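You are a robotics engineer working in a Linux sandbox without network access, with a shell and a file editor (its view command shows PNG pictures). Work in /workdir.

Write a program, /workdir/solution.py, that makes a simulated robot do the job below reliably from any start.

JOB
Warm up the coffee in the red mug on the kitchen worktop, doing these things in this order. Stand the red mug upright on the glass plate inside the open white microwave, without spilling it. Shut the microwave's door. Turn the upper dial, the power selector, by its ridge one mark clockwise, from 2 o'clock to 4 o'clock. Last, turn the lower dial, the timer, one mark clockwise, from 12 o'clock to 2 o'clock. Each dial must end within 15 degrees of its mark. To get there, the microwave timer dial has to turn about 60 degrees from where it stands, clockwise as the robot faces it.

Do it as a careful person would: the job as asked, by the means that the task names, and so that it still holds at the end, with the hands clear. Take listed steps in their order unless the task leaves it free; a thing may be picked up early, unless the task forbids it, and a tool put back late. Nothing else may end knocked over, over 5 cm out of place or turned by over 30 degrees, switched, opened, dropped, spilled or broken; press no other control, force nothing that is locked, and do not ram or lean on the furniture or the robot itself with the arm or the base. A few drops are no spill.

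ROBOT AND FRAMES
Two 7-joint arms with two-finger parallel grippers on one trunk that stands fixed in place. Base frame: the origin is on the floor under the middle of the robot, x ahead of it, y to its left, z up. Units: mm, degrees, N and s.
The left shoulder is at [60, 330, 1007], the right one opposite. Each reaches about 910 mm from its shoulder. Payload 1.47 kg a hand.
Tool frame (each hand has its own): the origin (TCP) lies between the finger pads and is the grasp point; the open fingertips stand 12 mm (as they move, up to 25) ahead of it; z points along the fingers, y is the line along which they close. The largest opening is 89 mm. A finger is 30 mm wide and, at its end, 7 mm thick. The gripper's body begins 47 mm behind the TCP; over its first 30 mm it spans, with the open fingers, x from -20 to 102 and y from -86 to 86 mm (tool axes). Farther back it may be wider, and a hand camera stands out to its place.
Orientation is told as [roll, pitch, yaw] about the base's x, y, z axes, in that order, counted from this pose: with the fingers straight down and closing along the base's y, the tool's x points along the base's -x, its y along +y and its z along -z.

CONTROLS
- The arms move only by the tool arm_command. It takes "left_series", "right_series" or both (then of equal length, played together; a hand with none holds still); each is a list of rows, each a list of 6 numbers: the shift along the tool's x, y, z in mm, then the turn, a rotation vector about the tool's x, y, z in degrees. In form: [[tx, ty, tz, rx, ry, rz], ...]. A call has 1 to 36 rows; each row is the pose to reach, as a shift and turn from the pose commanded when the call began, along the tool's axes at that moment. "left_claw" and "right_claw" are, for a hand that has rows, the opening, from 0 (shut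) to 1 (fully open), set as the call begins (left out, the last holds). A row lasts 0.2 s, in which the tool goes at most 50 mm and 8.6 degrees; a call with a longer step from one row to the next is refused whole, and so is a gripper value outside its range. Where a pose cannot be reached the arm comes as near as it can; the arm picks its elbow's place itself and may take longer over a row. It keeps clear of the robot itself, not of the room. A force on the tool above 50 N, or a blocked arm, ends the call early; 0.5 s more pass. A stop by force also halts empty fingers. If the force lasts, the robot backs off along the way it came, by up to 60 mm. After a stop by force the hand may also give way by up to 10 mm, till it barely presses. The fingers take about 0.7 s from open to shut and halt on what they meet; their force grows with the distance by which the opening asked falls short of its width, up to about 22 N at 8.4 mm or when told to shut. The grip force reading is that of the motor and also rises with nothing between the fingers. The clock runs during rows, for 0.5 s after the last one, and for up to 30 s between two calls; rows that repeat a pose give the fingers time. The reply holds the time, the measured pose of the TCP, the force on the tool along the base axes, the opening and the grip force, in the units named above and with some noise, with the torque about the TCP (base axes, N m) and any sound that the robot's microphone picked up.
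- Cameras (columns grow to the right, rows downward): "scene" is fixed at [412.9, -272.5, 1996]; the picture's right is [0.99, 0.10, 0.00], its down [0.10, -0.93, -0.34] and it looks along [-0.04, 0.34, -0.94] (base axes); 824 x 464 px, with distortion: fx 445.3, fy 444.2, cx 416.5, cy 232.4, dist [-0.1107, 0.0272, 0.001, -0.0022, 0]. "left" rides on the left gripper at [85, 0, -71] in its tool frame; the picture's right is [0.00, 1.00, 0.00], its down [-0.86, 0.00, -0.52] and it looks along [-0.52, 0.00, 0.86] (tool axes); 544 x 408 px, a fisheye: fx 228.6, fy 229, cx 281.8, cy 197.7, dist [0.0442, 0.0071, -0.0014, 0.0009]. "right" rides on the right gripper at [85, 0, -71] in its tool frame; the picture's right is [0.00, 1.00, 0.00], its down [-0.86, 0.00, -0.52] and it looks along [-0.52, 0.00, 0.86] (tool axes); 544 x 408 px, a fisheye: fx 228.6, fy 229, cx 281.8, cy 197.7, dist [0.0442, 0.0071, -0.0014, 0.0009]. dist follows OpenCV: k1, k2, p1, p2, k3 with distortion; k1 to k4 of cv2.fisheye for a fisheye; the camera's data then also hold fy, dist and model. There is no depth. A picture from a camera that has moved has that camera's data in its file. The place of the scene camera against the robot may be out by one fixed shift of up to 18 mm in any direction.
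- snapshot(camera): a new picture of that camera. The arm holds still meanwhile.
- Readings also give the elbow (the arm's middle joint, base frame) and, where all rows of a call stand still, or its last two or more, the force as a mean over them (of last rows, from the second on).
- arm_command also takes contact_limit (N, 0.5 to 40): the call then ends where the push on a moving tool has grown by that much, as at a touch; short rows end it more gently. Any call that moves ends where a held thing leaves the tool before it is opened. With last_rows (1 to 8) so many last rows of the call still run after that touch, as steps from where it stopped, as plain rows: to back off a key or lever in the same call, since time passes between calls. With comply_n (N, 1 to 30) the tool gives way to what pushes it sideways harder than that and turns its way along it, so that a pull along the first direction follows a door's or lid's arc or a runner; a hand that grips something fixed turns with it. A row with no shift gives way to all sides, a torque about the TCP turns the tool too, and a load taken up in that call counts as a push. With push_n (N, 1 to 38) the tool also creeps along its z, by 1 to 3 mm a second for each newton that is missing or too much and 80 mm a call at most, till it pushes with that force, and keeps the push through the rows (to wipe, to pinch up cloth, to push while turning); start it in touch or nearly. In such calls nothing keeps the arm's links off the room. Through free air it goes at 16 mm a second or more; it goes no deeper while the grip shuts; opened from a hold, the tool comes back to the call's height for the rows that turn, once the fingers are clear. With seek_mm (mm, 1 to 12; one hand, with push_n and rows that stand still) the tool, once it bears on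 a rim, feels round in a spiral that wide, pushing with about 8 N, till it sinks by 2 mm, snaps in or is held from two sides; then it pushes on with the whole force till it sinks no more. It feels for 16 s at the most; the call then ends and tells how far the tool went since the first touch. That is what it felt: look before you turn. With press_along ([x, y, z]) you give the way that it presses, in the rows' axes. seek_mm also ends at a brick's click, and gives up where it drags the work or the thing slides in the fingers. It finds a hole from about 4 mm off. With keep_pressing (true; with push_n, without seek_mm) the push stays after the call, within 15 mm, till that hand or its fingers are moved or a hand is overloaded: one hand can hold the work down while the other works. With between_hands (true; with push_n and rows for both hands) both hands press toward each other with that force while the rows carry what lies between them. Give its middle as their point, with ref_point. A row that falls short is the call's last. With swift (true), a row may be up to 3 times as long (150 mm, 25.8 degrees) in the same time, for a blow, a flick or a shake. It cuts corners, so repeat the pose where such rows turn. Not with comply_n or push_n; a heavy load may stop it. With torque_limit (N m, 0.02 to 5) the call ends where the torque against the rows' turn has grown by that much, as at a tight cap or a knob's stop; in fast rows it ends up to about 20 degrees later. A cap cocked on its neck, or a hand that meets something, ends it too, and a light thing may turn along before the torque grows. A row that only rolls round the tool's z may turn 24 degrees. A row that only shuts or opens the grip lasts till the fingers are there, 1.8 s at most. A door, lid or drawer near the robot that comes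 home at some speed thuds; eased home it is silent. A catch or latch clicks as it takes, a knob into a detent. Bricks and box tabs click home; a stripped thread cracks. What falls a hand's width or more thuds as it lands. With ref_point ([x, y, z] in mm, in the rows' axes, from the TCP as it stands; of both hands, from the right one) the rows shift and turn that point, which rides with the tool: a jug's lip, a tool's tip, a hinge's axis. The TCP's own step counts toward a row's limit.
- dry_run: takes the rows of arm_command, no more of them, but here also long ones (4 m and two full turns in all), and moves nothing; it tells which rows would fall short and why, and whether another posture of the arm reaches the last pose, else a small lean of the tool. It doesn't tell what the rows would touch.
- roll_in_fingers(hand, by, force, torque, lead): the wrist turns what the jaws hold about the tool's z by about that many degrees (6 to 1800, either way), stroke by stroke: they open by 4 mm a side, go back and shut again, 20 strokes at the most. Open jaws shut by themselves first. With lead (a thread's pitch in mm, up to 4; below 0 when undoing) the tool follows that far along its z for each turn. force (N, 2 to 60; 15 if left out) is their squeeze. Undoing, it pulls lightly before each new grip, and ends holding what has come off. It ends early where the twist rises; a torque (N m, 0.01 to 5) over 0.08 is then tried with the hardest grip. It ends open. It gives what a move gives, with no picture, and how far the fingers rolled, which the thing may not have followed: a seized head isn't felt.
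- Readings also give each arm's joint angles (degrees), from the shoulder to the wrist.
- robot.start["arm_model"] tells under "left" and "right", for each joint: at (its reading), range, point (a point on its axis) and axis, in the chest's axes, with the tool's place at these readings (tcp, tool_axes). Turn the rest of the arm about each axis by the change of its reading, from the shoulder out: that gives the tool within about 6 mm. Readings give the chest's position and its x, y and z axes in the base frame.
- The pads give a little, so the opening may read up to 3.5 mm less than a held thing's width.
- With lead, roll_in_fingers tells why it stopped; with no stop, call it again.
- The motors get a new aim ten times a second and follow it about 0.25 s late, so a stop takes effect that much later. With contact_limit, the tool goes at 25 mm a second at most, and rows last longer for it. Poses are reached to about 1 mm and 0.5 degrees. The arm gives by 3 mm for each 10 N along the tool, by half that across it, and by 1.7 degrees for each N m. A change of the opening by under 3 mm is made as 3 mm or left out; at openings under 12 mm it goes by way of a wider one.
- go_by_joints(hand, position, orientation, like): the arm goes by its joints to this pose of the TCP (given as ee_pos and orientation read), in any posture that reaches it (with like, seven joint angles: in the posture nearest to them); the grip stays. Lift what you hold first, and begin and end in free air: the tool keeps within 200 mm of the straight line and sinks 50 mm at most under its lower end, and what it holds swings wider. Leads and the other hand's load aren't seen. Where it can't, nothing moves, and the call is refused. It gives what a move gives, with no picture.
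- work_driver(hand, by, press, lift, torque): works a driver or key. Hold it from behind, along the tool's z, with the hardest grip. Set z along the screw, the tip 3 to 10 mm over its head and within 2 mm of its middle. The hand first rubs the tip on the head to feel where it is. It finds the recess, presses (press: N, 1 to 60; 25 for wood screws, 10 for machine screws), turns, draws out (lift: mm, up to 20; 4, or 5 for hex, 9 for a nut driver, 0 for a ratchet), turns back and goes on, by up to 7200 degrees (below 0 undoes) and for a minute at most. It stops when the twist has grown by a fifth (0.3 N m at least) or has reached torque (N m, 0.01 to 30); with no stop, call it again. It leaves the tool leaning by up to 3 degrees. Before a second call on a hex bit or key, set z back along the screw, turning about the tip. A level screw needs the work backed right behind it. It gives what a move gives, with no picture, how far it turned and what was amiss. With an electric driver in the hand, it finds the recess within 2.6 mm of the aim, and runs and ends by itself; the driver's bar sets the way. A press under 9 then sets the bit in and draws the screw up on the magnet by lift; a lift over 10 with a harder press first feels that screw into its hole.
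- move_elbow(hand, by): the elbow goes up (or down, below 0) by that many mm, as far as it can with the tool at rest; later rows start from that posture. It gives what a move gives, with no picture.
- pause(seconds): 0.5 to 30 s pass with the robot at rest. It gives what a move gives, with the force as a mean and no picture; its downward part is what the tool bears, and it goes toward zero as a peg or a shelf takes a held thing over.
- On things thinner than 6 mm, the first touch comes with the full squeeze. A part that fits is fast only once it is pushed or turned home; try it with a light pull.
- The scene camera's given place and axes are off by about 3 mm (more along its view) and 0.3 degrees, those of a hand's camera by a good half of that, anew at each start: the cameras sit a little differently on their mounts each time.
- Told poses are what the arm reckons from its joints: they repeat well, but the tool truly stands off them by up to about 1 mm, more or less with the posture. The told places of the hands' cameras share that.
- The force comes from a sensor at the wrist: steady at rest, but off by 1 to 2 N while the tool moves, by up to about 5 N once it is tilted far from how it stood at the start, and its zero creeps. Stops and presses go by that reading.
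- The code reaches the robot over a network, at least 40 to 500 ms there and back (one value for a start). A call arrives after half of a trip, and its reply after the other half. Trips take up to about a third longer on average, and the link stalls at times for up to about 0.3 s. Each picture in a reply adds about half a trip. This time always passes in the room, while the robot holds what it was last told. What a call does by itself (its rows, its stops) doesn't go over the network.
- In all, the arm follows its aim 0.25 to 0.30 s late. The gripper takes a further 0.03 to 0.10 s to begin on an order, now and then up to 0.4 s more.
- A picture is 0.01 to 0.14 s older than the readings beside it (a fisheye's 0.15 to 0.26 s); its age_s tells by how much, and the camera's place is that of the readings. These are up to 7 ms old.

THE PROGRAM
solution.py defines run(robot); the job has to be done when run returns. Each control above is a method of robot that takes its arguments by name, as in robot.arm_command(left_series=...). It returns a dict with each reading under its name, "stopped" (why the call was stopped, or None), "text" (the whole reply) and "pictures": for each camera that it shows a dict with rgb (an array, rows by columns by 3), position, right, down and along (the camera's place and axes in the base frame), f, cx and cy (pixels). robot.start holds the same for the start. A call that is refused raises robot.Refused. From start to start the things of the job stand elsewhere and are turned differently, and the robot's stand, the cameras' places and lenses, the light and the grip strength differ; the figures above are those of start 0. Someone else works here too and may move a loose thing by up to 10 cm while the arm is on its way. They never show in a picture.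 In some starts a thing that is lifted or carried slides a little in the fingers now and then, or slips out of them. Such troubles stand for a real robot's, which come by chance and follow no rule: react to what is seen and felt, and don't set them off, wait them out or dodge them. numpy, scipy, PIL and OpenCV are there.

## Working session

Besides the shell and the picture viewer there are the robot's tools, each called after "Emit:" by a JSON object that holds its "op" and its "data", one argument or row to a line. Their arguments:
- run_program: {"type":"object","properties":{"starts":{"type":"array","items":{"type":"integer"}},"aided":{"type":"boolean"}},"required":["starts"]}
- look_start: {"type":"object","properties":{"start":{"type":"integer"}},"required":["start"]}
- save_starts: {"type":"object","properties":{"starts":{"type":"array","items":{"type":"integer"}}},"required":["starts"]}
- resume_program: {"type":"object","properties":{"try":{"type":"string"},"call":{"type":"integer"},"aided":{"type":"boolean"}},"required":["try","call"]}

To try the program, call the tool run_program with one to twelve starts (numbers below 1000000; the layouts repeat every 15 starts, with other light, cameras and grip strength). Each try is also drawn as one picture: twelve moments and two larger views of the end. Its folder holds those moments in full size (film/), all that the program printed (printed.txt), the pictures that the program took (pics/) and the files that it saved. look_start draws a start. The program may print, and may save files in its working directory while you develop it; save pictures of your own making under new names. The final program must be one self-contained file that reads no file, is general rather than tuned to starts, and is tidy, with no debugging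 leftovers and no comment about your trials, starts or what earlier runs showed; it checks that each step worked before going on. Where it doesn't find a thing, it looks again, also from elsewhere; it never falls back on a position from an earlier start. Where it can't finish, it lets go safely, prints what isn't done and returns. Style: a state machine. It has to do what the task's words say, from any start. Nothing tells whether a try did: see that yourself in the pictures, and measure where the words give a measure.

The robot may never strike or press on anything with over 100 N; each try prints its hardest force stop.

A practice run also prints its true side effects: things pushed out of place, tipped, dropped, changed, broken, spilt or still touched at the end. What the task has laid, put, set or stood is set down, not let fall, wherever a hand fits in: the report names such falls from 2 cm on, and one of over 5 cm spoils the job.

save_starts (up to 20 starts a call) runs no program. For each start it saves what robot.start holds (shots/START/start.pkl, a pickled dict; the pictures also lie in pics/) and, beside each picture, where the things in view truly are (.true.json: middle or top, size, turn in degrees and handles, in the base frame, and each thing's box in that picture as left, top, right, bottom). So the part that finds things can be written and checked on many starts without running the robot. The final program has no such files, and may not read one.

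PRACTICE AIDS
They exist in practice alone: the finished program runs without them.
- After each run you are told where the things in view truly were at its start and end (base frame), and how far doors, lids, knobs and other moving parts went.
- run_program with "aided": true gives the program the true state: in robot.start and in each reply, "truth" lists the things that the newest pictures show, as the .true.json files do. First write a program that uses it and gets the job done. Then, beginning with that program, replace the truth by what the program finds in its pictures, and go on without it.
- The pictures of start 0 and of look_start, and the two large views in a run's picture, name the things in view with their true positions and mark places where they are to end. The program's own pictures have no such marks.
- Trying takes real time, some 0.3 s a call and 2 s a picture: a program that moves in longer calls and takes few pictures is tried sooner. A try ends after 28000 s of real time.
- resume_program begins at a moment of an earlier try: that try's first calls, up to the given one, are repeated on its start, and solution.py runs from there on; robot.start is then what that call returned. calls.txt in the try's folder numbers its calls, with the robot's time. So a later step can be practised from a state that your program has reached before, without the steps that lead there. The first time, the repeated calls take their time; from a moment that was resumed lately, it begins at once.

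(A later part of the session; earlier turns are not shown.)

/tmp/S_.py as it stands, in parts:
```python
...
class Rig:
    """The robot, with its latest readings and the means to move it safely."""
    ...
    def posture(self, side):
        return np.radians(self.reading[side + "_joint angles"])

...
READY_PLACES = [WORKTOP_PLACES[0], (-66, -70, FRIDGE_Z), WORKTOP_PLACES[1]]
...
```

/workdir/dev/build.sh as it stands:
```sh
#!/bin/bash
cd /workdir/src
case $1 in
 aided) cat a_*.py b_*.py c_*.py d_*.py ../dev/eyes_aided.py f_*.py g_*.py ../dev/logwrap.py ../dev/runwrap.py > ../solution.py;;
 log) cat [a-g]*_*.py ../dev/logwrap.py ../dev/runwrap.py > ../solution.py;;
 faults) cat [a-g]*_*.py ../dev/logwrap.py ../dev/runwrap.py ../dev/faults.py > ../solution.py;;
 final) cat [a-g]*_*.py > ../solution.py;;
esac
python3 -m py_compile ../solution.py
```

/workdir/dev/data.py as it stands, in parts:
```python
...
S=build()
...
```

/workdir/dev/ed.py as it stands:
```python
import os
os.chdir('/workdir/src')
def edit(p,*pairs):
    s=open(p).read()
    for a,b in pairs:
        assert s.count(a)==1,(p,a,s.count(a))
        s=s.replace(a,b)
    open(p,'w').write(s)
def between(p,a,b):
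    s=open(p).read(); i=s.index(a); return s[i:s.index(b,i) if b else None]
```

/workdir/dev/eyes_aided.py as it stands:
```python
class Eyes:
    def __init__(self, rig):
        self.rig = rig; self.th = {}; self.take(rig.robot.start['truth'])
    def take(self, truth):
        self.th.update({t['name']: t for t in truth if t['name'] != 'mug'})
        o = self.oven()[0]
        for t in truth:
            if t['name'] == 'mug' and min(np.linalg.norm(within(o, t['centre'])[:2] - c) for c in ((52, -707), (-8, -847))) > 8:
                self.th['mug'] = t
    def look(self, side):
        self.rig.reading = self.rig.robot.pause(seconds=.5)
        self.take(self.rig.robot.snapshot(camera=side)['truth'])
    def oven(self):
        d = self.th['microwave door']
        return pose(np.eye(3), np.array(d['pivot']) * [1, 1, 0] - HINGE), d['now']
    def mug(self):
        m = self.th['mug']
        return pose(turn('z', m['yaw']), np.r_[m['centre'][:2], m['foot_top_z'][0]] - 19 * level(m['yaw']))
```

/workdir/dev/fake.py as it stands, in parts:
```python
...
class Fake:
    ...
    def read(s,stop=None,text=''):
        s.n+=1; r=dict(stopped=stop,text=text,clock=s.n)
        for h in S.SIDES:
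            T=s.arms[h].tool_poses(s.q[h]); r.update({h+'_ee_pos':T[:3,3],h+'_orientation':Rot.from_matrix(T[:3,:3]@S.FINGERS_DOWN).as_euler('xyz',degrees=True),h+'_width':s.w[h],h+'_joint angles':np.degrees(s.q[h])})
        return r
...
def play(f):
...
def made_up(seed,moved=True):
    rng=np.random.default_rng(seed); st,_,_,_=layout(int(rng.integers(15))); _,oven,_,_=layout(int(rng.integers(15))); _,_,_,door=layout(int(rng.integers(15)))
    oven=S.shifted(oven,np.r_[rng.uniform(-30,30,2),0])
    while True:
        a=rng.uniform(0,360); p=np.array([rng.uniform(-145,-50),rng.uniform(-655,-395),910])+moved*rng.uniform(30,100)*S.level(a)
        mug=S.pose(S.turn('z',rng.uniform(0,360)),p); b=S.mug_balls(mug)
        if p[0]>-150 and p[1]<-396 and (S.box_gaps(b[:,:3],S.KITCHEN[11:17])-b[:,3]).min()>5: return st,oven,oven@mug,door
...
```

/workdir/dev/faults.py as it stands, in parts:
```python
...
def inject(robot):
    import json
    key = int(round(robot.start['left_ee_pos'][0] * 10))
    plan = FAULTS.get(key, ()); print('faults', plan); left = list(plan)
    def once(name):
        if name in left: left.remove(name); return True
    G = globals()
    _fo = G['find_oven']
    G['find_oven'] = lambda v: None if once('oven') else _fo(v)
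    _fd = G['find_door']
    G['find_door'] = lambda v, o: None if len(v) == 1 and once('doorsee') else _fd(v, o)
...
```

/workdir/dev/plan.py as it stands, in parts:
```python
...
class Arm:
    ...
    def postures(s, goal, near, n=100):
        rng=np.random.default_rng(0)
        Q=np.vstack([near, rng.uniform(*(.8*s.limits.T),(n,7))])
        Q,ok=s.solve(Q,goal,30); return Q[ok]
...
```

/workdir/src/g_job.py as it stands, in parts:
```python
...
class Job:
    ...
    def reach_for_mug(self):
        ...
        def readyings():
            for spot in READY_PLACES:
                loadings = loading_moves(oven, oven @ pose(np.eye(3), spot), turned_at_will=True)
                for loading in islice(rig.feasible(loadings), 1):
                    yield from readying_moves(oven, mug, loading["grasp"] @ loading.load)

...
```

Emit:
{"op": "run_program", "data": {
  "starts": [30,41,33,36,44],
  "aided": true
}}

```text
start 30: the program crashed; ended at 0 s after 0 calls; force stops 0; side effects: none; picture: runs/012_start30/film.png
truly, at the start (base frame, mm): mug middle [587.0, -223.0, 957.0], turned 167.0 degrees; microwave plate top [833.0, 228.0, 902.0], turned -90.0 degrees; microwave door middle [482.0, 394.0, 991.0], turned to 90.0 degrees (shut 0.0, open 100.0); microwave power dial middle [640.0, 7.0, 1044.0], turned to 60.0 degrees (shut 0.0, open 180.0); microwave timer dial middle [640.0, 7.0, 947.0], turned to 0.0 degrees (shut 0.0, open 300.0); mug middle [646.0, -620.0, 957.0], turned -60.0 degrees; mug middle [706.0, -480.0, 957.0], turned -120.0 degrees; pod lid middle [739.0, -300.0, 1148.0], turned to -0.0 degrees (shut 0.0, open 85.0); used coffee pod middle [766.0, -630.0, 923.0], turned -150.0 degrees
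truly, at the end (base frame, mm): mug middle [587.0, -223.0, 957.0], turned 167.0 degrees; microwave plate top [833.0, 228.0, 902.0], turned -90.0 degrees; microwave door middle [482.0, 394.0, 991.0], turned to 90.0 degrees (shut 0.0, open 100.0); microwave power dial middle [640.0, 7.0, 1044.0], turned to 60.0 degrees (shut 0.0, open 180.0); microwave timer dial middle [640.0, 7.0, 947.0], turned to 0.0 degrees (shut 0.0, open 300.0); mug middle [646.0, -620.0, 957.0], turned -60.0 degrees; mug middle [706.0, -480.0, 957.0], turned -120.0 degrees; pod lid middle [739.0, -300.0, 1148.0], turned to -0.0 degrees (shut 0.0, open 85.0); used coffee pod middle [766.0, -630.0, 923.0], turned -150.0 degrees
truly, parts that move: microwave door turns from 0 (shut) to 100 (open) degrees: 90 at the start, 90 to 90 on the way, 90 at the end; microwave power dial turns from 0 (shut) to 180 (open) degrees: 60 at the start, 60 to 60 on the way, 60 at the end; microwave timer dial turns from 0 (shut) to 300 (open) degrees: 0 at the start, 0 to 0 on the way, 0 at the end; pod lid turns from 0 (shut) to 85 (open) degrees: -0 at the start, -0 to -0 on the way, -0 at the end
faults ()
Traceback (most recent call last):
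  File "solution.py", line 1440, in run
    inject(robot); _run2(robot)
                   ~~~~~^^^^^^^
  File "solution.py", line 1350, in run
    for name in 'find_microwave find_mug reach_for_mug reach_from_side take_mug carry_mug put_mug_in set_mug_down park_mug put_back leave_mug back_off shut_door check_door set_dial turn_dial clear_hands'.split(): wrap_state(name)
                                                                                                                                                                                                                     ~~~~~~~~~~^^^^^^
  File "solution.py", line 1345, in wrap_state
    f = getattr(Job, name)
AttributeError: type object 'Job' has no attribute 'reach_from_side'

start 41: the program crashed; ended at 0 s after 0 calls; force stops 0; side effects: none; picture: runs/012_start41/film.png
truly, at the start (base frame, mm): mug middle [630.0, -182.0, 957.0], turned 50.0 degrees; microwave plate top [934.0, 227.0, 902.0], turned -90.0 degrees; microwave door middle [582.0, 394.0, 991.0], turned to 90.0 degrees (shut 0.0, open 100.0); microwave power dial middle [740.0, 6.0, 1044.0], turned to 60.0 degrees (shut 0.0, open 180.0); microwave timer dial middle [740.0, 6.0, 947.0], turned to 0.0 degrees (shut 0.0, open 300.0)
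truly, at the end (base frame, mm): mug middle [630.0, -182.0, 957.0], turned 50.0 degrees; microwave plate top [934.0, 227.0, 902.0], turned -90.0 degrees; microwave door middle [582.0, 394.0, 991.0], turned to 90.0 degrees (shut 0.0, open 100.0); microwave power dial middle [740.0, 6.0, 1044.0], turned to 60.0 degrees (shut 0.0, open 180.0); microwave timer dial middle [740.0, 6.0, 947.0], turned to 0.0 degrees (shut 0.0, open 300.0)
truly, parts that move: microwave door turns from 0 (shut) to 100 (open) degrees: 90 at the start, 90 to 90 on the way, 90 at the end; microwave power dial turns from 0 (shut) to 180 (open) degrees: 60 at the start, 60 to 60 on the way, 60 at the end; microwave timer dial turns from 0 (shut) to 300 (open) degrees: 0 at the start, 0 to 0 on the way, 0 at the end
faults ()
Traceback (most recent call last):
  File "solution.py", line 1440, in run
    inject(robot); _run2(robot)
                   ~~~~~^^^^^^^
  File "solution.py", line 1350, in run
    for name in 'find_microwave find_mug reach_for_mug reach_from_side take_mug carry_mug put_mug_in set_mug_down park_mug put_back leave_mug back_off shut_door check_door set_dial turn_dial clear_hands'.split(): wrap_state(name)
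                                                                                                                                                                                                                     ~~~~~~~~~~^^^^^^
  File "solution.py", line 1345, in wrap_state
    f = getattr(Job, name)
AttributeError: type object 'Job' has no attribute 'reach_from_side'

start 33: the program crashed; ended at 0 s after 0 calls; force stops 0; side effects: none; picture: runs/012_start33/film.png
truly, at the start (base frame, mm): mug middle [626.0, -337.0, 957.0], turned -31.0 degrees; microwave plate top [934.0, 227.0, 902.0], turned -90.0 degrees; microwave door middle [582.0, 394.0, 991.0], turned to 90.0 degrees (shut 0.0, open 100.0); microwave power dial middle [740.0, 6.0, 1044.0], turned to 60.0 degrees (shut 0.0, open 180.0); microwave timer dial middle [740.0, 6.0, 947.0], turned to 0.0 degrees (shut 0.0, open 300.0)
truly, at the end (base frame, mm): mug middle [626.0, -337.0, 957.0], turned -31.0 degrees; microwave plate top [934.0, 227.0, 902.0], turned -90.0 degrees; microwave door middle [582.0, 394.0, 991.0], turned to 90.0 degrees (shut 0.0, open 100.0); microwave power dial middle [740.0, 6.0, 1044.0], turned to 60.0 degrees (shut 0.0, open 180.0); microwave timer dial middle [740.0, 6.0, 947.0], turned to 0.0 degrees (shut 0.0, open 300.0)
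truly, parts that move: microwave door turns from 0 (shut) to 100 (open) degrees: 90 at the start, 90 to 90 on the way, 90 at the end; microwave power dial turns from 0 (shut) to 180 (open) degrees: 60 at the start, 60 to 60 on the way, 60 at the end; microwave timer dial turns from 0 (shut) to 300 (open) degrees: 0 at the start, 0 to 0 on the way, 0 at the end
faults ()
Traceback (most recent call last):
  File "solution.py", line 1440, in run
    inject(robot); _run2(robot)
                   ~~~~~^^^^^^^
  File "solution.py", line 1350, in run
    for name in 'find_microwave find_mug reach_for_mug reach_from_side take_mug carry_mug put_mug_in set_mug_down park_mug put_back leave_mug back_off shut_door check_door set_dial turn_dial clear_hands'.split(): wrap_state(name)
                                                                                                                                                                                                                     ~~~~~~~~~~^^^^^^
  File "solution.py", line 1345, in wrap_state
    f = getattr(Job, name)
AttributeError: type object 'Job' has no attribute 'reach_from_side'

start 36: the program crashed; ended at 0 s after 0 calls; force stops 0; side effects: none; picture: runs/012_start36/film.png
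truly, at the start (base frame, mm): mug middle [625.0, -376.0, 957.0], turned 72.0 degrees; microwave plate top [934.0, 227.0, 902.0], turned -90.0 degrees; microwave door middle [582.0, 394.0, 991.0], turned to 90.0 degrees (shut 0.0, open 100.0); microwave power dial middle [740.0, 6.0, 1044.0], turned to 60.0 degrees (shut 0.0, open 180.0); microwave timer dial middle [740.0, 6.0, 947.0], turned to 0.0 degrees (shut 0.0, open 300.0)
truly, at the end (base frame, mm): mug middle [625.0, -376.0, 957.0], turned 72.0 degrees; microwave plate top [934.0, 227.0, 902.0], turned -90.0 degrees; microwave door middle [582.0, 394.0, 991.0], turned to 90.0 degrees (shut 0.0, open 100.0); microwave power dial middle [740.0, 6.0, 1044.0], turned to 60.0 degrees (shut 0.0, open 180.0); microwave timer dial middle [740.0, 6.0, 947.0], turned to 0.0 degrees (shut 0.0, open 300.0)
truly, parts that move: microwave door turns from 0 (shut) to 100 (open) degrees: 90 at the start, 90 to 90 on the way, 90 at the end; microwave power dial turns from 0 (shut) to 180 (open) degrees: 60 at the start, 60 to 60 on the way, 60 at the end; microwave timer dial turns from 0 (shut) to 300 (open) degrees: 0 at the start, 0 to 0 on the way, 0 at the end
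faults ()
Traceback (most recent call last):
  File "solution.py", line 1440, in run
    inject(robot); _run2(robot)
                   ~~~~~^^^^^^^
  File "solution.py", line 1350, in run
    for name in 'find_microwave find_mug reach_for_mug reach_from_side take_mug carry_mug put_mug_in set_mug_down park_mug put_back leave_mug back_off shut_door check_door set_dial turn_dial clear_hands'.split(): wrap_state(name)
                                                                                                                                                                                                                     ~~~~~~~~~~^^^^^^
  File "solution.py", line 1345, in wrap_state
    f = getattr(Job, name)
AttributeError: type object 'Job' has no attribute 'reach_from_side'

start 44: the program crashed; ended at 0 s after 0 calls; force stops 0; side effects: none; picture: runs/012_start44/film.png
truly, at the start (base frame, mm): mug middle [605.0, -417.0, 957.0], turned 169.0 degrees; microwave plate top [883.0, -23.0, 902.0], turned -90.0 degrees; microwave door middle [532.0, 144.0, 991.0], turned to 90.0 degrees (shut 0.0, open 100.0); microwave power dial middle [690.0, -244.0, 1044.0], turned to 60.0 degrees (shut 0.0, open 180.0); microwave timer dial middle [690.0, -244.0, 947.0], turned to 0.0 degrees (shut 0.0, open 300.0)
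truly, at the end (base frame, mm): mug middle [605.0, -417.0, 957.0], turned 169.0 degrees; microwave plate top [883.0, -23.0, 902.0], turned -90.0 degrees; microwave door middle [532.0, 144.0, 991.0], turned to 90.0 degrees (shut 0.0, open 100.0); microwave power dial middle [690.0, -244.0, 1044.0], turned to 60.0 degrees (shut 0.0, open 180.0); microwave timer dial middle [690.0, -244.0, 947.0], turned to 0.0 degrees (shut 0.0, open 300.0)
truly, parts that move: microwave door turns from 0 (shut) to 100 (open) degrees: 90 at the start, 90 to 90 on the way, 90 at the end; microwave power dial turns from 0 (shut) to 180 (open) degrees: 60 at the start, 60 to 60 on the way, 60 at the end; microwave timer dial turns from 0 (shut) to 300 (open) degrees: 0 at the start, 0 to 0 on the way, 0 at the end
faults ()
Traceback (most recent call last):
  File "solution.py", line 1440, in run
    inject(robot); _run2(robot)
                   ~~~~~^^^^^^^
  File "solution.py", line 1350, in run
    for name in 'find_microwave find_mug reach_for_mug reach_from_side take_mug carry_mug put_mug_in set_mug_down park_mug put_back leave_mug back_off shut_door check_door set_dial turn_dial clear_hands'.split(): wrap_state(name)
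                                                                                                                                                                                                                     ~~~~~~~~~~^^^^^^
  File "solution.py", line 1345, in wrap_state
    f = getattr(Job, name)
AttributeError: type object 'Job' has no attribute 'reach_from_side'
```

```bash
cd /workdir/dev; sed -i 's/ reach_from_side//' runwrap.py
sed -i "s/key = int(round(robot.start\['left_ee_pos'\]\[0\] \* 10))/key = next((int(round(t['yaw'])) for t in robot.start['truth'] if t['name'] == 'mug' and int(round(t['yaw'])) in FAULTS), None)/" faults.py
sed -i "s/^FAULTS = .*/FAULTS = {167: ('moved', (-32, -484, 78, 72, 180)), 50: ((15, -410, 0, 72, 180),), -31: ((-35, -445, -140, 55, 0),), 72: ((-26, -622, 113, 55, 180),), 169: ((0, -400, 0, 55, 0),)}/" faults.py; ./build.sh faults; grep -n "key = " faults.py; grep -c reach_from_side ../solution.py; cat /tmp/fz_c.txt | grep -v " ok "; wc -l /tmp/fz_c.txt
```

```text
6:    key = next((int(round(t['yaw'])) for t in robot.start['truth'] if t['name'] == 'mug' and int(round(t['yaw'])) in FAULTS), None)
0
52 [555. -53.] [ -83. -561.] 88 ["rread[(0, 90, 'low'), 0]r62", "rread[(0, 90, 'low'), 0]r103", "rread[(0, 90, 'low'), 0]r103", "rread[(0, 90, 'low'), 0]r103", "rread[(0, 90, 'low'), 0]r103", "rread[(0, 90, 'low'), 0]r103"] ['Setback: the mug is still not on the plate', 'Not done: stand the red mug on the plate, shut the door, turn the power selector, turn the timer'] cpu 121 rows 1063
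7 /tmp/fz_c.txt
```

Emit:
{"op": "run_program", "data": {
  "starts": [30],
  "aided": true
}}

```text
start 30: the program ran to its end; ended at 351 s after 124 calls; force stops 0; side effects: none; picture: runs/013_start30/film.png
truly, at the start (base frame, mm): mug middle [587.0, -223.0, 957.0], turned 167.0 degrees; microwave plate top [833.0, 228.0, 902.0], turned -90.0 degrees; microwave door middle [482.0, 394.0, 991.0], turned to 90.0 degrees (shut 0.0, open 100.0); microwave power dial middle [640.0, 7.0, 1044.0], turned to 60.0 degrees (shut 0.0, open 180.0); microwave timer dial middle [640.0, 7.0, 947.0], turned to 0.0 degrees (shut 0.0, open 300.0); mug middle [646.0, -620.0, 957.0], turned -60.0 degrees; mug middle [706.0, -480.0, 957.0], turned -120.0 degrees; pod lid middle [739.0, -300.0, 1148.0], turned to -0.0 degrees (shut 0.0, open 85.0); used coffee pod middle [766.0, -630.0, 923.0], turned -150.0 degrees
truly, at the end (base frame, mm): mug middle [831.0, 226.0, 949.0], turned -172.0 degrees; microwave door middle [668.0, 236.0, 991.0], turned to -0.0 degrees (shut 0.0, open 100.0); microwave power dial middle [640.0, 7.0, 1044.0], turned to 120.0 degrees (shut 0.0, open 180.0); microwave timer dial middle [640.0, 7.0, 947.0], turned to 59.7 degrees (shut 0.0, open 300.0)
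truly, parts that move: microwave door turns from 0 (shut) to 100 (open) degrees: 90 at the start, -0 to 90 on the way, -0 at the end; microwave power dial turns from 0 (shut) to 180 (open) degrees: 60 at the start, 60 to 120 on the way, 120 at the end; microwave timer dial turns from 0 (shut) to 300 (open) degrees: 0 at the start, 0 to 66.1 on the way, 59.7 at the end; pod lid turns from 0 (shut) to 85 (open) degrees: -0 at the start, -0 to -0 on the way, -0 at the end; brew button slides from 0 (shut) to 3 (open) mm: -0 at the start, -0 to -0 on the way, -0 at the end; coffee maker power button slides from 0 (shut) to 3 (open) mm: -0 at the start, -0 to -0 on the way, -0 at the end; top drawer slides from 0 (shut) to 455 (open) mm: 0 at the start, 0 to 0 on the way, 0 at the end; second drawer slides from 0 (shut) to 455 (open) mm: 0 at the start, 0 to 0 on the way, 0 at the end
faults ('moved', (-32, -484, 78, 72, 180))
hide (-32, -484, 78, 72, 180) None
Setback: the mug is not where it was
The coffee is warming up.
cpu 43 sag [-1.1, -0.3, -0.1]
```

```bash
cd /workdir/dev; export OMP_NUM_THREADS=1 OPENBLAS_NUM_THREADS=1; cat > /tmp/dbg.py <<'EOF'
import sys; sys.path.insert(0,'/workdir/dev')
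from fake import *
import sys
def P(*a): print(*a,file=sys.stderr,flush=True)
S.MOST_SETBACKS=1; S.MOST_STOPOVERS=1
st,o,m,d=made_up(int(sys.argv[1]),True); f=Fake(st,o,m,d)
_t=S.Rig.travel
def name(m): return f"{m.side} {m.recipe.func.__name__} {[x for x in m.recipe.args if np.ndim(x)==0]}" if m.recipe else f"{m.side} {list(m.poses)[0]}"
def travel(self,m):
    t=time.process_time(); r=_t(self,m); P('travel',name(m),round(m.room),len(m.postures),r,round(time.process_time()-t),np.degrees(self.posture(m.side)).round(),np.degrees(m.postures[0]).round()); return r
S.Rig.travel=travel
_f=S.Rig.feasible
def feasible(self,moves,*a):
    moves=list(moves)
    yield from _f(self,moves,*a)
    if moves and moves[0].touches=='mug': P('all',[(name(m)[-14:],round(m.room)) for m in moves][:60])
S.Rig.feasible=feasible
print(play(f))
EOF
timeout 500 python3 -W ignore /tmp/dbg.py 52
```

```text
(['Setback: the mug is still not on the plate', 'Not done: stand the red mug on the plate, shut the door, turn the power selector, turn the timer'], ["rread[(0, 90, 'low'), 0]r62", "rread[(0, 90, 'low'), 0]r103"], 36.556725191000005)travel left rest 126 27 True 0 [   6.  -27.  -32.   84.  -16.  119. -161.] [  18.  -31.  -36.   84.  -21.  121. -155.]
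travel right look 182 28 True 2 [-21. -35. -25. 113.   6.  84. 127.] [  45.   46. -144.  107.   54.  117.   82.]
all [(', 50, 10, 165]', 0), (', 55, 15, 165]', 0), (', 70, 10, 165]', 0), (', 52, -8, 165]', 0), (', 75, 15, 165]', 0), (', 57, -3, 165]', 0), (', 50, 10, 135]', 0), (', 55, 15, 135]', 0), (', 70, 10, 135]', 0), (', 52, -8, 135]', 0), (', 75, 15, 135]', 0), (', 57, -3, 135]', 0)]
travel right readying_move ['right', 0] 62 35 True 0 [ -6.   5. -31.  91.   3.  85.  56.] [-20.   5. -15.  91.   1.  85.  57.]
travel right loading_move ['right', 32, -8, 165] 30 1 False 7 [ -3. -15. -16. 111.  -4.  83. 130.] [  39.  -64.  -87.  122. -162.  -52.   86.]
all [(', 10, 10, 165]', 0), (', -8, -8, 165]', 0), (', 15, 15, 165]', -26), (', -3, -3, 165]', 0), (', -5, 15, 165]', 0), (', 30, 10, 165]', 0), (', 12, -8, 165]', 0), (', 35, 15, 165]', -14), (', 17, -3, 165]', 0), (', 50, 10, 165]', 0), (', 32, -8, 165]', 30), (', 55, 15, 165]', 0), (', 37, -3, 165]', 0), (', 70, 10, 165]', 0), (', 52, -8, 165]', 0), (', 57, -3, 165]', 0), (', 10, 10, 135]', 0), (', -8, -8, 135]', 0), (', 15, 15, 135]', -26), (', -3, -3, 135]', 0), (', -5, 15, 135]', 0), (', 30, 10, 135]', 0), (', 12, -8, 135]', 0), (', 35, 15, 135]', -13), (', 17, -3, 135]', 0), (', 50, 10, 135]', 0), (', 32, -8, 135]', 0), (', 55, 15, 135]', 0), (', 37, -3, 135]', 0), (', 70, 10, 135]', 0), (', 52, -8, 135]', 0), (', 57, -3, 135]', 0)]
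travel right rest 126 26 True 3 [  49.  -46.  -38.   81.  -36.  132. -135.] [-110.  -28.   33.   84.   17.  119.  158.]
travel right loading_move ['right', 32, -8, 165] 30 1 False 11 [  49.  -46.  -38.   81.  -36.  132. -135.] [  39.  -64.  -87.  122. -162.  -52.   86.]
travel right readying_move ['right', 0] 103 35 True 1 [ 22. -19. -36. 111. -11.  84. 137.] [  58.   60. -124.  107.   49.  109.   82.]
travel right rest 126 26 True 3 [  70.  -56.  -31.   78.  -47.  144. -120.] [  55.   34. -142.   83.   24.  122.  150.]
```

```bash
cd /workdir/dev; export OMP_NUM_THREADS=1 OPENBLAS_NUM_THREADS=1; python3 - <<'EOF'
from ed import *
edit('g_job.py',("            for spot in READY_PLACES:\n","            for spot in np.roll(READY_PLACES, -self.stopovers, axis=0):\n"))
EOF
timeout 300 python3 -W ignore fake.py moved 52; ./build.sh faults
```

```text
52 [555. -53.] [ -83. -561.] 88 ["rread[(0, 90, 'low'), 0]r62", "rread[(0, 90, 'low'), 1]r52", 'rload[-8, -8, 165]r43'] ok cpu 50 rows 1149
```

Emit:
{"op": "run_program", "data": {
  "starts": [41,33,36,44],
  "aided": true
}}

```text
start 41: the program ran to its end; ended at 366 s after 118 calls; force stops 0; side effects: none; picture: runs/014_start41/film.png
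truly, at the start (base frame, mm): mug middle [630.0, -182.0, 957.0], turned 50.0 degrees; microwave plate top [934.0, 227.0, 902.0], turned -90.0 degrees; microwave door middle [582.0, 394.0, 991.0], turned to 90.0 degrees (shut 0.0, open 100.0); microwave power dial middle [740.0, 6.0, 1044.0], turned to 60.0 degrees (shut 0.0, open 180.0); microwave timer dial middle [740.0, 6.0, 947.0], turned to 0.0 degrees (shut 0.0, open 300.0)
truly, at the end (base frame, mm): mug middle [930.0, 227.0, 949.0], turned 170.0 degrees; microwave door middle [768.0, 236.0, 991.0], turned to -0.0 degrees (shut 0.0, open 100.0); microwave power dial middle [740.0, 6.0, 1044.0], turned to 120.0 degrees (shut 0.0, open 180.0); microwave timer dial middle [740.0, 6.0, 947.0], turned to 59.6 degrees (shut 0.0, open 300.0)
truly, parts that move: microwave door turns from 0 (shut) to 100 (open) degrees: 90 at the start, -0 to 90 on the way, -0 at the end; microwave power dial turns from 0 (shut) to 180 (open) degrees: 60 at the start, 60 to 120 on the way, 120 at the end; microwave timer dial turns from 0 (shut) to 300 (open) degrees: 0 at the start, 0 to 65.7 on the way, 59.6 at the end; pod lid turns from 0 (shut) to 85 (open) degrees: -0 at the start, -0 to -0 on the way, -0 at the end; top drawer slides from 0 (shut) to 455 (open) mm: 0 at the start, 0 to 0 on the way, 0 at the end; second drawer slides from 0 (shut) to 455 (open) mm: 0 at the start, 0 to 0 on the way, 0 at the end; microwave turntable turns from 0 (shut) to 90 (open) degrees: 0 at the start, 0 to 637.6 on the way, 637.6 at the end; coffee maker power button slides from 0 (shut) to 3 (open) mm: -0 at the start, -0 to -0 on the way, -0 at the end
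faults ((15, -410, 0, 72, 180),)
hide (15, -410, 0, 72, 180) None
The coffee is warming up.
cpu 71 sag [-1.3, -1.3, -1.0]

start 33: the program ran to its end; ended at 465 s after 177 calls; force stops 0; side effects: none; picture: runs/014_start33/film.png
truly, at the start (base frame, mm): mug middle [626.0, -337.0, 957.0], turned -31.0 degrees; microwave plate top [934.0, 227.0, 902.0], turned -90.0 degrees; microwave door middle [582.0, 394.0, 991.0], turned to 90.0 degrees (shut 0.0, open 100.0); microwave power dial middle [740.0, 6.0, 1044.0], turned to 60.0 degrees (shut 0.0, open 180.0); microwave timer dial middle [740.0, 6.0, 947.0], turned to 0.0 degrees (shut 0.0, open 300.0)
truly, at the end (base frame, mm): mug middle [929.0, 226.0, 949.0], turned 166.0 degrees; microwave door middle [768.0, 236.0, 991.0], turned to -0.0 degrees (shut 0.0, open 100.0); microwave power dial middle [740.0, 6.0, 1044.0], turned to 119.8 degrees (shut 0.0, open 180.0); microwave timer dial middle [740.0, 6.0, 947.0], turned to 59.6 degrees (shut 0.0, open 300.0)
truly, parts that move: microwave door turns from 0 (shut) to 100 (open) degrees: 90 at the start, -0 to 90 on the way, -0 at the end; microwave power dial turns from 0 (shut) to 180 (open) degrees: 60 at the start, 60 to 119.8 on the way, 119.8 at the end; microwave timer dial turns from 0 (shut) to 300 (open) degrees: 0 at the start, 0 to 65.8 on the way, 59.6 at the end; pod lid turns from 0 (shut) to 85 (open) degrees: -0 at the start, -0 to -0 on the way, -0 at the end; brew button slides from 0 (shut) to 3 (open) mm: -0 at the start, -0 to -0 on the way, -0 at the end; top drawer slides from 0 (shut) to 455 (open) mm: 0 at the start, 0 to 0 on the way, 0 at the end; second drawer slides from 0 (shut) to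 455 (open) mm: 0 at the start, 0 to 0 on the way, 0 at the end; microwave turntable turns from 0 (shut) to 90 (open) degrees: 0 at the start, 0 to 637.9 on the way, 637.9 at the end
faults ((-35, -445, -140, 55, 0),)
hide (-35, -445, -140, 55, 0) 92.47000122070312
The coffee is warming up.
cpu 60 sag [0.1, -1.5, -1.2, 0.3, 0.4]

start 36: the program ran to its end; ended at 317 s after 110 calls; force stops 0; side effects: none; picture: runs/014_start36/film.png
truly, at the start (base frame, mm): mug middle [625.0, -376.0, 957.0], turned 72.0 degrees; microwave plate top [934.0, 227.0, 902.0], turned -90.0 degrees; microwave door middle [582.0, 394.0, 991.0], turned to 90.0 degrees (shut 0.0, open 100.0); microwave power dial middle [740.0, 6.0, 1044.0], turned to 60.0 degrees (shut 0.0, open 180.0); microwave timer dial middle [740.0, 6.0, 947.0], turned to 0.0 degrees (shut 0.0, open 300.0)
truly, at the end (base frame, mm): mug middle [930.0, 223.0, 949.0], turned -176.0 degrees; microwave door middle [768.0, 236.0, 991.0], turned to -0.0 degrees (shut 0.0, open 100.0); microwave power dial middle [740.0, 6.0, 1044.0], turned to 120.0 degrees (shut 0.0, open 180.0); microwave timer dial middle [740.0, 6.0, 947.0], turned to 59.7 degrees (shut 0.0, open 300.0)
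truly, parts that move: microwave door turns from 0 (shut) to 100 (open) degrees: 90 at the start, -0 to 90 on the way, -0 at the end; microwave power dial turns from 0 (shut) to 180 (open) degrees: 60 at the start, 59.9 to 120 on the way, 120 at the end; microwave timer dial turns from 0 (shut) to 300 (open) degrees: 0 at the start, 0 to 65.9 on the way, 59.7 at the end; pod lid turns from 0 (shut) to 85 (open) degrees: -0 at the start, -0 to -0 on the way, -0 at the end; brew button slides from 0 (shut) to 3 (open) mm: -0 at the start, -0 to -0 on the way, -0 at the end; top drawer slides from 0 (shut) to 455 (open) mm: 0 at the start, 0 to 0 on the way, 0 at the end; second drawer slides from 0 (shut) to 455 (open) mm: 0 at the start, 0 to 0 on the way, 0 at the end; microwave turntable turns from 0 (shut) to 90 (open) degrees: 0 at the start, 0 to 653.1 on the way, 653.1 at the end
faults ((-26, -622, 113, 55, 180),)
hide (-26, -622, 113, 55, 180) None
The coffee is warming up.
cpu 61 sag [-1.0, -0.4, -0.4]

start 44: the program ran to its end; ended at 467 s after 167 calls; force stops 0; side effects: none; picture: runs/014_start44/film.png
truly, at the start (base frame, mm): mug middle [605.0, -417.0, 957.0], turned 169.0 degrees; microwave plate top [883.0, -23.0, 902.0], turned -90.0 degrees; microwave door middle [532.0, 144.0, 991.0], turned to 90.0 degrees (shut 0.0, open 100.0); microwave power dial middle [690.0, -244.0, 1044.0], turned to 60.0 degrees (shut 0.0, open 180.0); microwave timer dial middle [690.0, -244.0, 947.0], turned to 0.0 degrees (shut 0.0, open 300.0)
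truly, at the end (base frame, mm): microwave door middle [718.0, -14.0, 991.0], turned to -0.0 degrees (shut 0.0, open 100.0); microwave power dial middle [690.0, -244.0, 1044.0], turned to 120.1 degrees (shut 0.0, open 180.0); microwave timer dial middle [690.0, -244.0, 947.0], turned to 57.9 degrees (shut 0.0, open 300.0)
truly, parts that move: microwave door turns from 0 (shut) to 100 (open) degrees: 90 at the start, -0 to 90 on the way, -0 at the end; microwave power dial turns from 0 (shut) to 180 (open) degrees: 60 at the start, 59.6 to 120.3 on the way, 120.1 at the end; microwave timer dial turns from 0 (shut) to 300 (open) degrees: 0 at the start, 0 to 65.5 on the way, 57.9 at the end; pod lid turns from 0 (shut) to 85 (open) degrees: -0 at the start, -0 to -0 on the way, -0 at the end; top drawer slides from 0 (shut) to 455 (open) mm: 0 at the start, 0 to 0 on the way, 0 at the end; second drawer slides from 0 (shut) to 455 (open) mm: 0 at the start, 0 to 0 on the way, 0 at the end; microwave turntable turns from 0 (shut) to 90 (open) degrees: 0 at the start, 0 to 400.6 on the way, 400.6 at the end; coffee maker power button slides from 0 (shut) to 3 (open) mm: -0 at the start, -0 to -0 on the way, -0 at the end
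faults ((0, -400, 0, 55, 0),)
hide (0, -400, 0, 55, 0) 85.99812316894531
The coffee is warming up.
cpu 49 sag [-1.8, -0.9, -0.7, -1.5, -1.5]
```

```bash
cd /workdir; for r in 014_start33 014_start44; do echo $r; grep -E "==|begin|find_|refit_held" runs/$r/notes.txt | head -75 | cut -c1-110 | awk '{printf "%s; ", $0}' | sed 's/  */ /g'; echo; done; cat /tmp/fz_c.txt | grep -v " ok " | cut -c1-250; wc -l /tmp/fz_c.txt
```

```text
014_start33
0 == find_microwave (); 4 find_oven -> [755.2, 226.9, 0.0]/-0.2; 4 find_door -> 90.08; 4 == find_mug (); 7 begin -> right room 207 3.4s; 9 find_foot -> [610.1, -328.3, 910.0]/-0.2; 9 find_handle -> None; 11 begin -> right room 191 0.7s; 13 find_foot -> [611.9, -330.1, 910.0]/-0.2; 13 find_handle -> [611.9, -330.1, 910.0]/-34.2; 13 == reach_for_mug (); 15 begin -> right room 92 readying_move ['right', 0] 1.1s; 15 == take_mug (); 17 find_handle -> [610.5, -327.0, 910.0]/-30.2; 20 find_handle -> [610.7, -327.2, 910.0]/-30.2; 23 find_handle -> None; 24 == carry_mug (); 27 refit_held_mug -> [609.7, -327.2, 930.1]/-30.8; 29 == set_mug_down (); 31 refit_held_mug -> [718.7, -217.8, 930.7]/-174.4; 35 refit_held_mug -> [718.8, -217.7, 910.0]/-174.5; 39 find_handle -> [719.5, -217.8, 910.0]/-174.5; 41 == find_mug (); 43 begin -> right room 207 0.3s; 45 find_foot -> [715.8, -221.0, 910.0]/-0.2; 45 find_handle -> None; 47 begin -> right room 207 0.9s; 49 find_foot -> [718.5, -219.8, 910.0]/-0.2; 49 find_handle -> [718.5, -219.8, 910.0]/-174.2; 49 == reach_for_mug (); 49 begin -> None 0.0s; 49 begin -> None 7.6s; 49 begin -> None 0.0s; 51 begin -> right room 70 readying_move ['right', 0] 7.5s; 51 == take_mug (); 53 find_handle -> [718.6, -217.8, 910.0]/-176.2; 56 find_handle -> [718.3, -217.4, 910.0]/-176.2; 59 find_handle -> [717.8, -217.3, 910.0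]/-174.2; 60 == carry_mug (); 63 refit_held_mug -> [716.4, -218.1, 932.8]/-172.5; 64 == set_mug_down (); 66 refit_held_mug -> [633.4, -198.2, 931.9]/-172.1; 70 refit_held_mug -> [633.5, -198.5, 911.1]/-172.1; 74 find_handle -> [635.4, -198.7, 910.0]/-174.1; 74 == reach_for_mug (); 74 begin -> None 0.0s; 76 begin -> right room 99 readying_move ['right', 0] 7.5s; 76 == take_mug (); 78 find_handle -> [635.6, -198.3, 910.0]/-174.1; 81 find_handle -> None; 84 find_handle -> None; 85 == carry_mug (); 88 refit_held_mug -> [636.3, -199.1, 932.5]/-174.6; 90 == set_mug_down (); 92 refit_held_mug -> [633.3, -292.7, 931.8]/-10.0; 96 refit_held_mug -> [634.1, -292.1, 911.2]/-10.0; 100 find_handle -> [634.2, -292.5, 910.0]/-10.0; 100 == reach_for_mug (); 106 begin -> left room 55 loading_move ['left', -10, 10, 165] 17.8s; 106 == take_mug (); 108 find_handle -> None; 111 find_handle -> None; 114 find_handle -> None; 115 == carry_mug (); 118 refit_held_mug -> [633.2, -291.5, 929.9]/-10.0; 120 == put_mug_in (); 122 refit_held_mug -> [688.0, 186.2, 923.6]/9.9; 123 == set_mug_down (); 125 refit_held_mug -> [919.2, 226.1, 921.7]/9.9; 129 refit_held_mug -> [918.3, 226.9, 902.0]/9.9; 133 find_handle -> None; 133 == shut_door (); 138 begin -> left room 132 1.2s; 140 == check_door (True,); 143 find_door -> 0.07; 
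014_start44
0 == find_microwave (); 4 find_oven -> [704.5, -23.2, 0.0]/-0.0; 4 find_door -> 90.3; 4 == find_mug (); 9 begin -> right room 207 1.0s; 11 find_foot -> [621.9, -419.5, 910.0]/-0.0; 11 find_handle -> [621.9, -419.5, 910.0]/168.0; 11 == reach_for_mug (); 13 begin -> right room 86 readying_move ['right', 0] 14.8s; 13 == take_mug (); 15 find_handle -> [623.9, -419.3, 910.0]/168.0; 18 find_handle -> [623.7, -419.3, 910.0]/170.0; 21 find_handle -> None; 22 == carry_mug (); 25 refit_held_mug -> [621.4, -419.7, 932.3]/170.0; 26 == set_mug_down (); 28 refit_held_mug -> [703.0, -424.8, 933.4]/168.1; 32 refit_held_mug -> [703.3, -424.1, 911.9]/168.1; 36 find_handle -> [704.0, -424.6, 910.0]/166.1; 38 == find_mug (); 39 begin -> right room 207 0.3s; 41 find_foot -> [702.3, -425.3, 910.0]/-0.0; 41 find_handle -> None; 44 begin -> right room 161 0.9s; 46 find_foot -> [702.3, -425.1, 910.0]/-0.0; 46 find_handle -> [702.3, -425.1, 910.0]/168.0; 46 == reach_for_mug (); 46 begin -> None 0.0s; 46 begin -> None 5.8s; 46 begin -> None 0.0s; 48 begin -> right room 62 readying_move ['right', 0] 0.5s; 48 == take_mug (); 50 find_handle -> [703.7, -424.2, 910.0]/168.0; 53 find_handle -> [703.7, -424.4, 910.0]/168.0; 56 find_handle -> None; 57 == carry_mug (); 60 refit_held_mug -> [704.7, -424.5, 930.9]/167.4; 61 == set_mug_down (); 63 refit_held_mug -> [584.7, -448.4, 932.6]/167.4; 67 refit_held_mug -> [584.8, -448.5, 911.4]/167.4; 71 find_handle -> [585.1, -448.9, 910.0]/167.4; 71 == reach_for_mug (); 71 begin -> None 0.0s; 72 begin -> right room 52 readying_move ['right', 1] 1.9s; 72 == take_mug (); 74 find_handle -> [584.9, -448.6, 910.0]/169.4; 77 find_handle -> None; 80 find_handle -> None; 81 == carry_mug (); 84 refit_held_mug -> [584.7, -448.3, 931.5]/169.4; 86 == set_mug_down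 (); 88 refit_held_mug -> [637.9, -93.5, 932.5]/-8.1; 92 refit_held_mug -> [637.8, -93.0, 850.6]/-8.1; 96 find_handle -> [638.1, -93.4, 850.0]/-10.1; 96 == reach_for_mug (); 99 begin -> right room 44 loading_move ['right', -8, -8, 165] 1.8s; 99 == take_mug (); 101 find_handle -> None; 104 find_handle -> None; 107 find_handle -> None; 108 == carry_mug (); 111 refit_held_mug -> [638.1, -91.8, 923.9]/-10.0; 112 == put_mug_in (); 114 refit_held_mug -> [635.8, 9.7, 924.6]/-9.6; 115 == set_mug_down (); 117 refit_held_mug -> [870.1, -23.2, 923.8]/-9.7; 121 refit_held_mug -> [870.2, -23.3, 903.9]/-9.6; 125 find_handle -> None; 125 == shut_door (); 132 begin -> left room 113 16.0s; 134 == check_door (True,); 137 find_door -> 0.18; 137 == set_dial ('power',); 140 begin -> left room 151 dial_move ['power', 'left', 0] 0.5s; 142 find_ridge -> 60; 
52 [555. -53.] [ -83. -561.] 88 ["rread[(0, 90, 'low'), 0]r62", "rread[(0, 90, 'low'), 0]r103", "rread[(0, 90, 'low'), 0]r103", "rread[(0, 90, 'low'), 0]r103", "rread[(0, 90, 'low'), 0]r103", "rread[(0, 90, 'low'), 0]r103"] ['Setback: the mug is stil
80 /tmp/fz_c.txt
```

View /workdir/runs/014_start33/film.png

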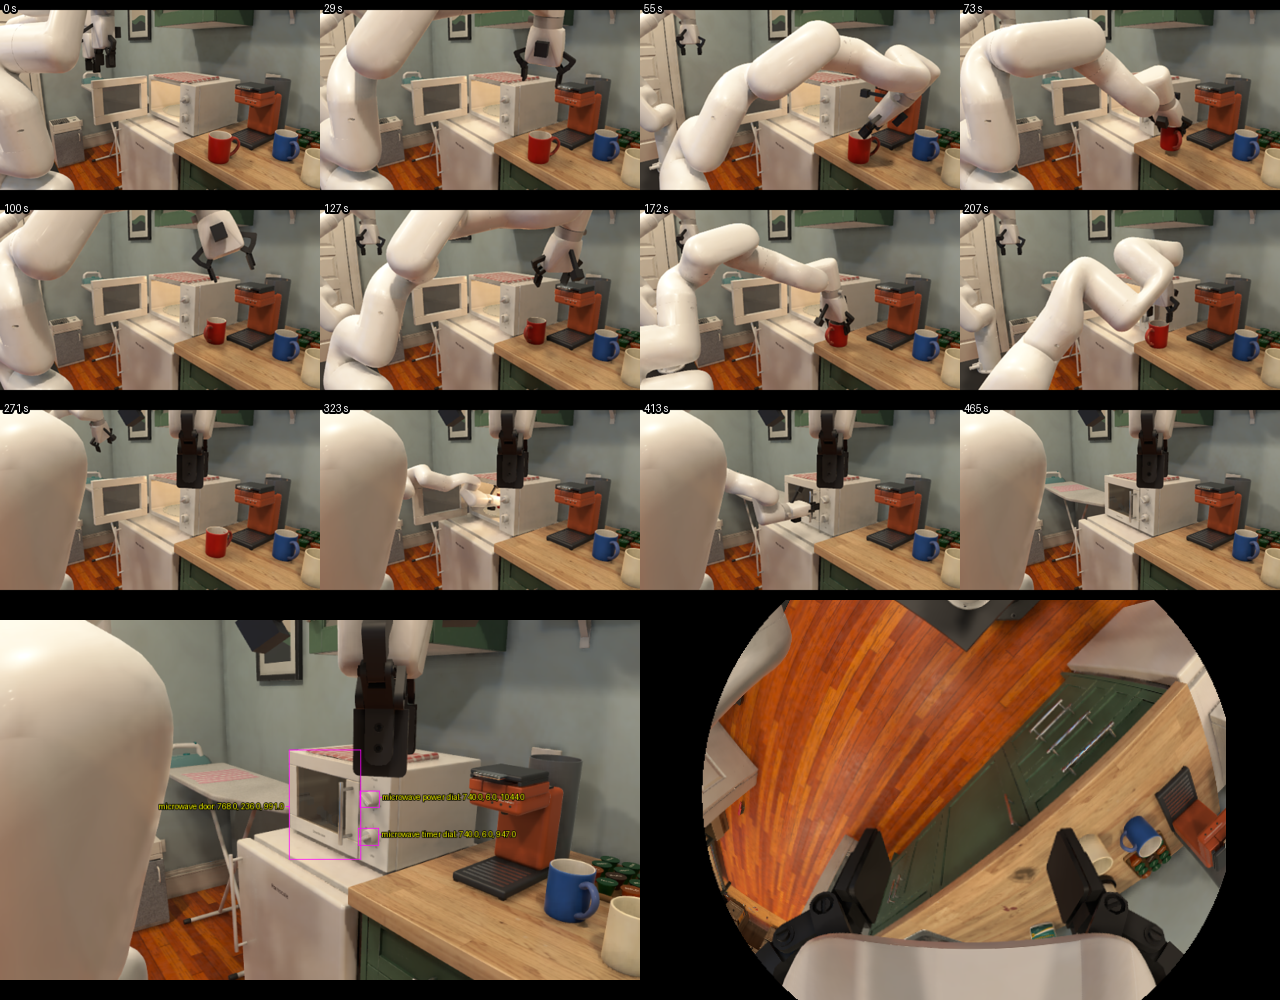

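```bash
cd /workdir; dev/build.sh final; python3 -m pyflakes solution.py 2>&1 | head; python3 - <<'EOF'
import re,ast,collections
s=open('/workdir/solution.py').read()
t=ast.parse(s)
names=collections.Counter(re.findall(r'[A-Za-z_]\w*',s))
defs=set()
for n in ast.walk(t):
    if isinstance(n,(ast.FunctionDef,ast.ClassDef)): defs.add(n.name)
    if isinstance(n,ast.Name) and isinstance(n.ctx,ast.Store): defs.add(n.id)
    if isinstance(n,ast.Attribute) and isinstance(n.ctx,ast.Store): defs.add(n.attr)
    if isinstance(n,ast.alias): defs.add(n.asname or n.name)
print('once',[d for d in defs if names[d]<2])
for f in ast.walk(t):
    if isinstance(f,ast.FunctionDef):
        loads={n.id for n in ast.walk(f) if isinstance(n,ast.Name) and isinstance(n.ctx,ast.Load)}
        st={n.id for n in ast.walk(f) if isinstance(n,ast.Name) and isinstance(n.ctx,ast.Store)}|{a.arg for a in f.args.args}
        u=st-loads-{'_','self'}
        if u: print(f.name,u)
L=s.split('\n'); print(len(L))
for i,l in enumerate(L,1):
    if len(l)>120: print(i,len(l),l.strip())
EOF
grep -n -B3 "^# ------" solution.py | grep -v "^--" | cut -c1-60 | head -60
```

```text
python3.13: No module named pyflakes
once ['__getitem__']
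1311
457 125 ways = find_ways(self.arms[side], self.posture(side), move.postures, self.obstacles(move, on_the_way=True), hand)
497 122 rows.append([*step[:3, 3].tolist(), *Rotation.from_matrix(step[:3, :3]).as_rotvec(degrees=True).tolist()])
505 124 self.reading = self.robot.arm_command(**{side + "_series": [[0.0] * 6] * 5, side + "_claw": opening / FULL_OPENING})
674 124 (30, 366, -275, 183, 858, 887), (-186, 366, -319, 223, 0, 850), (-189, 411, -1800, -357, 0, 910)], float)
677 126 SURFACES = [((-180, 200), (-1100, -365), WORKTOP_Z), ((-180, -10), (-310, 220), FRIDGE_Z), ((70, 280), (-100, 100), PLATE[2])]
1067 128 mug = sure(refit_held_mug(view, self.tool() @ self.held) if self.grips_mug() else None, "the mug is not in the fingers")
1250 125 move = self.move = sure(self.rig.begin(door_moves(self.kitchen.oven, self.kitchen.door)), "no way leads to the door")
1254 123 if self.feel(*(move[angle] for angle in leg), mm=2.5, contact_limit=25) or "click" in self.rig.reading["text"]:
1276 144 self.move = sure(self.rig.begin(dial_moves(self.kitchen.oven, name, self.move.side, self.setbacks)), f"no way leads to the {name} dial")
25-    return SIDES[side == "left"]
26-
27-
28:# -------------------------------------------------------
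99-    return path[np.argmin([steps(step, tool, 15, 4) for s
100-
101-
102:# ------------------------------------------------------
165-    return np.column_stack([place(mug, balls[:, :3]), ba
166-
167-
168:# ------------------------------------------------------
336-        yield from [tracks[k] for k in np.argsort(10 * e
337-
338-
339:# ------------------------------------------------------
506-        return self.opening(side)
507-
508-
509:# ------------------------------------------------------
647-    return fit([part], (0, 0, 0), 4, (12, 8, 4, 2, 2), c
648-
649-
650:# ------------------------------------------------------
836-        return View(picture, tool @ self.mounts[side] if
837-
838-
839:# ------------------------------------------------------
979-        yield Move(side, {"look": oven @ pose(aim(headin
980-
981-
982:# ------------------------------------------------------
```

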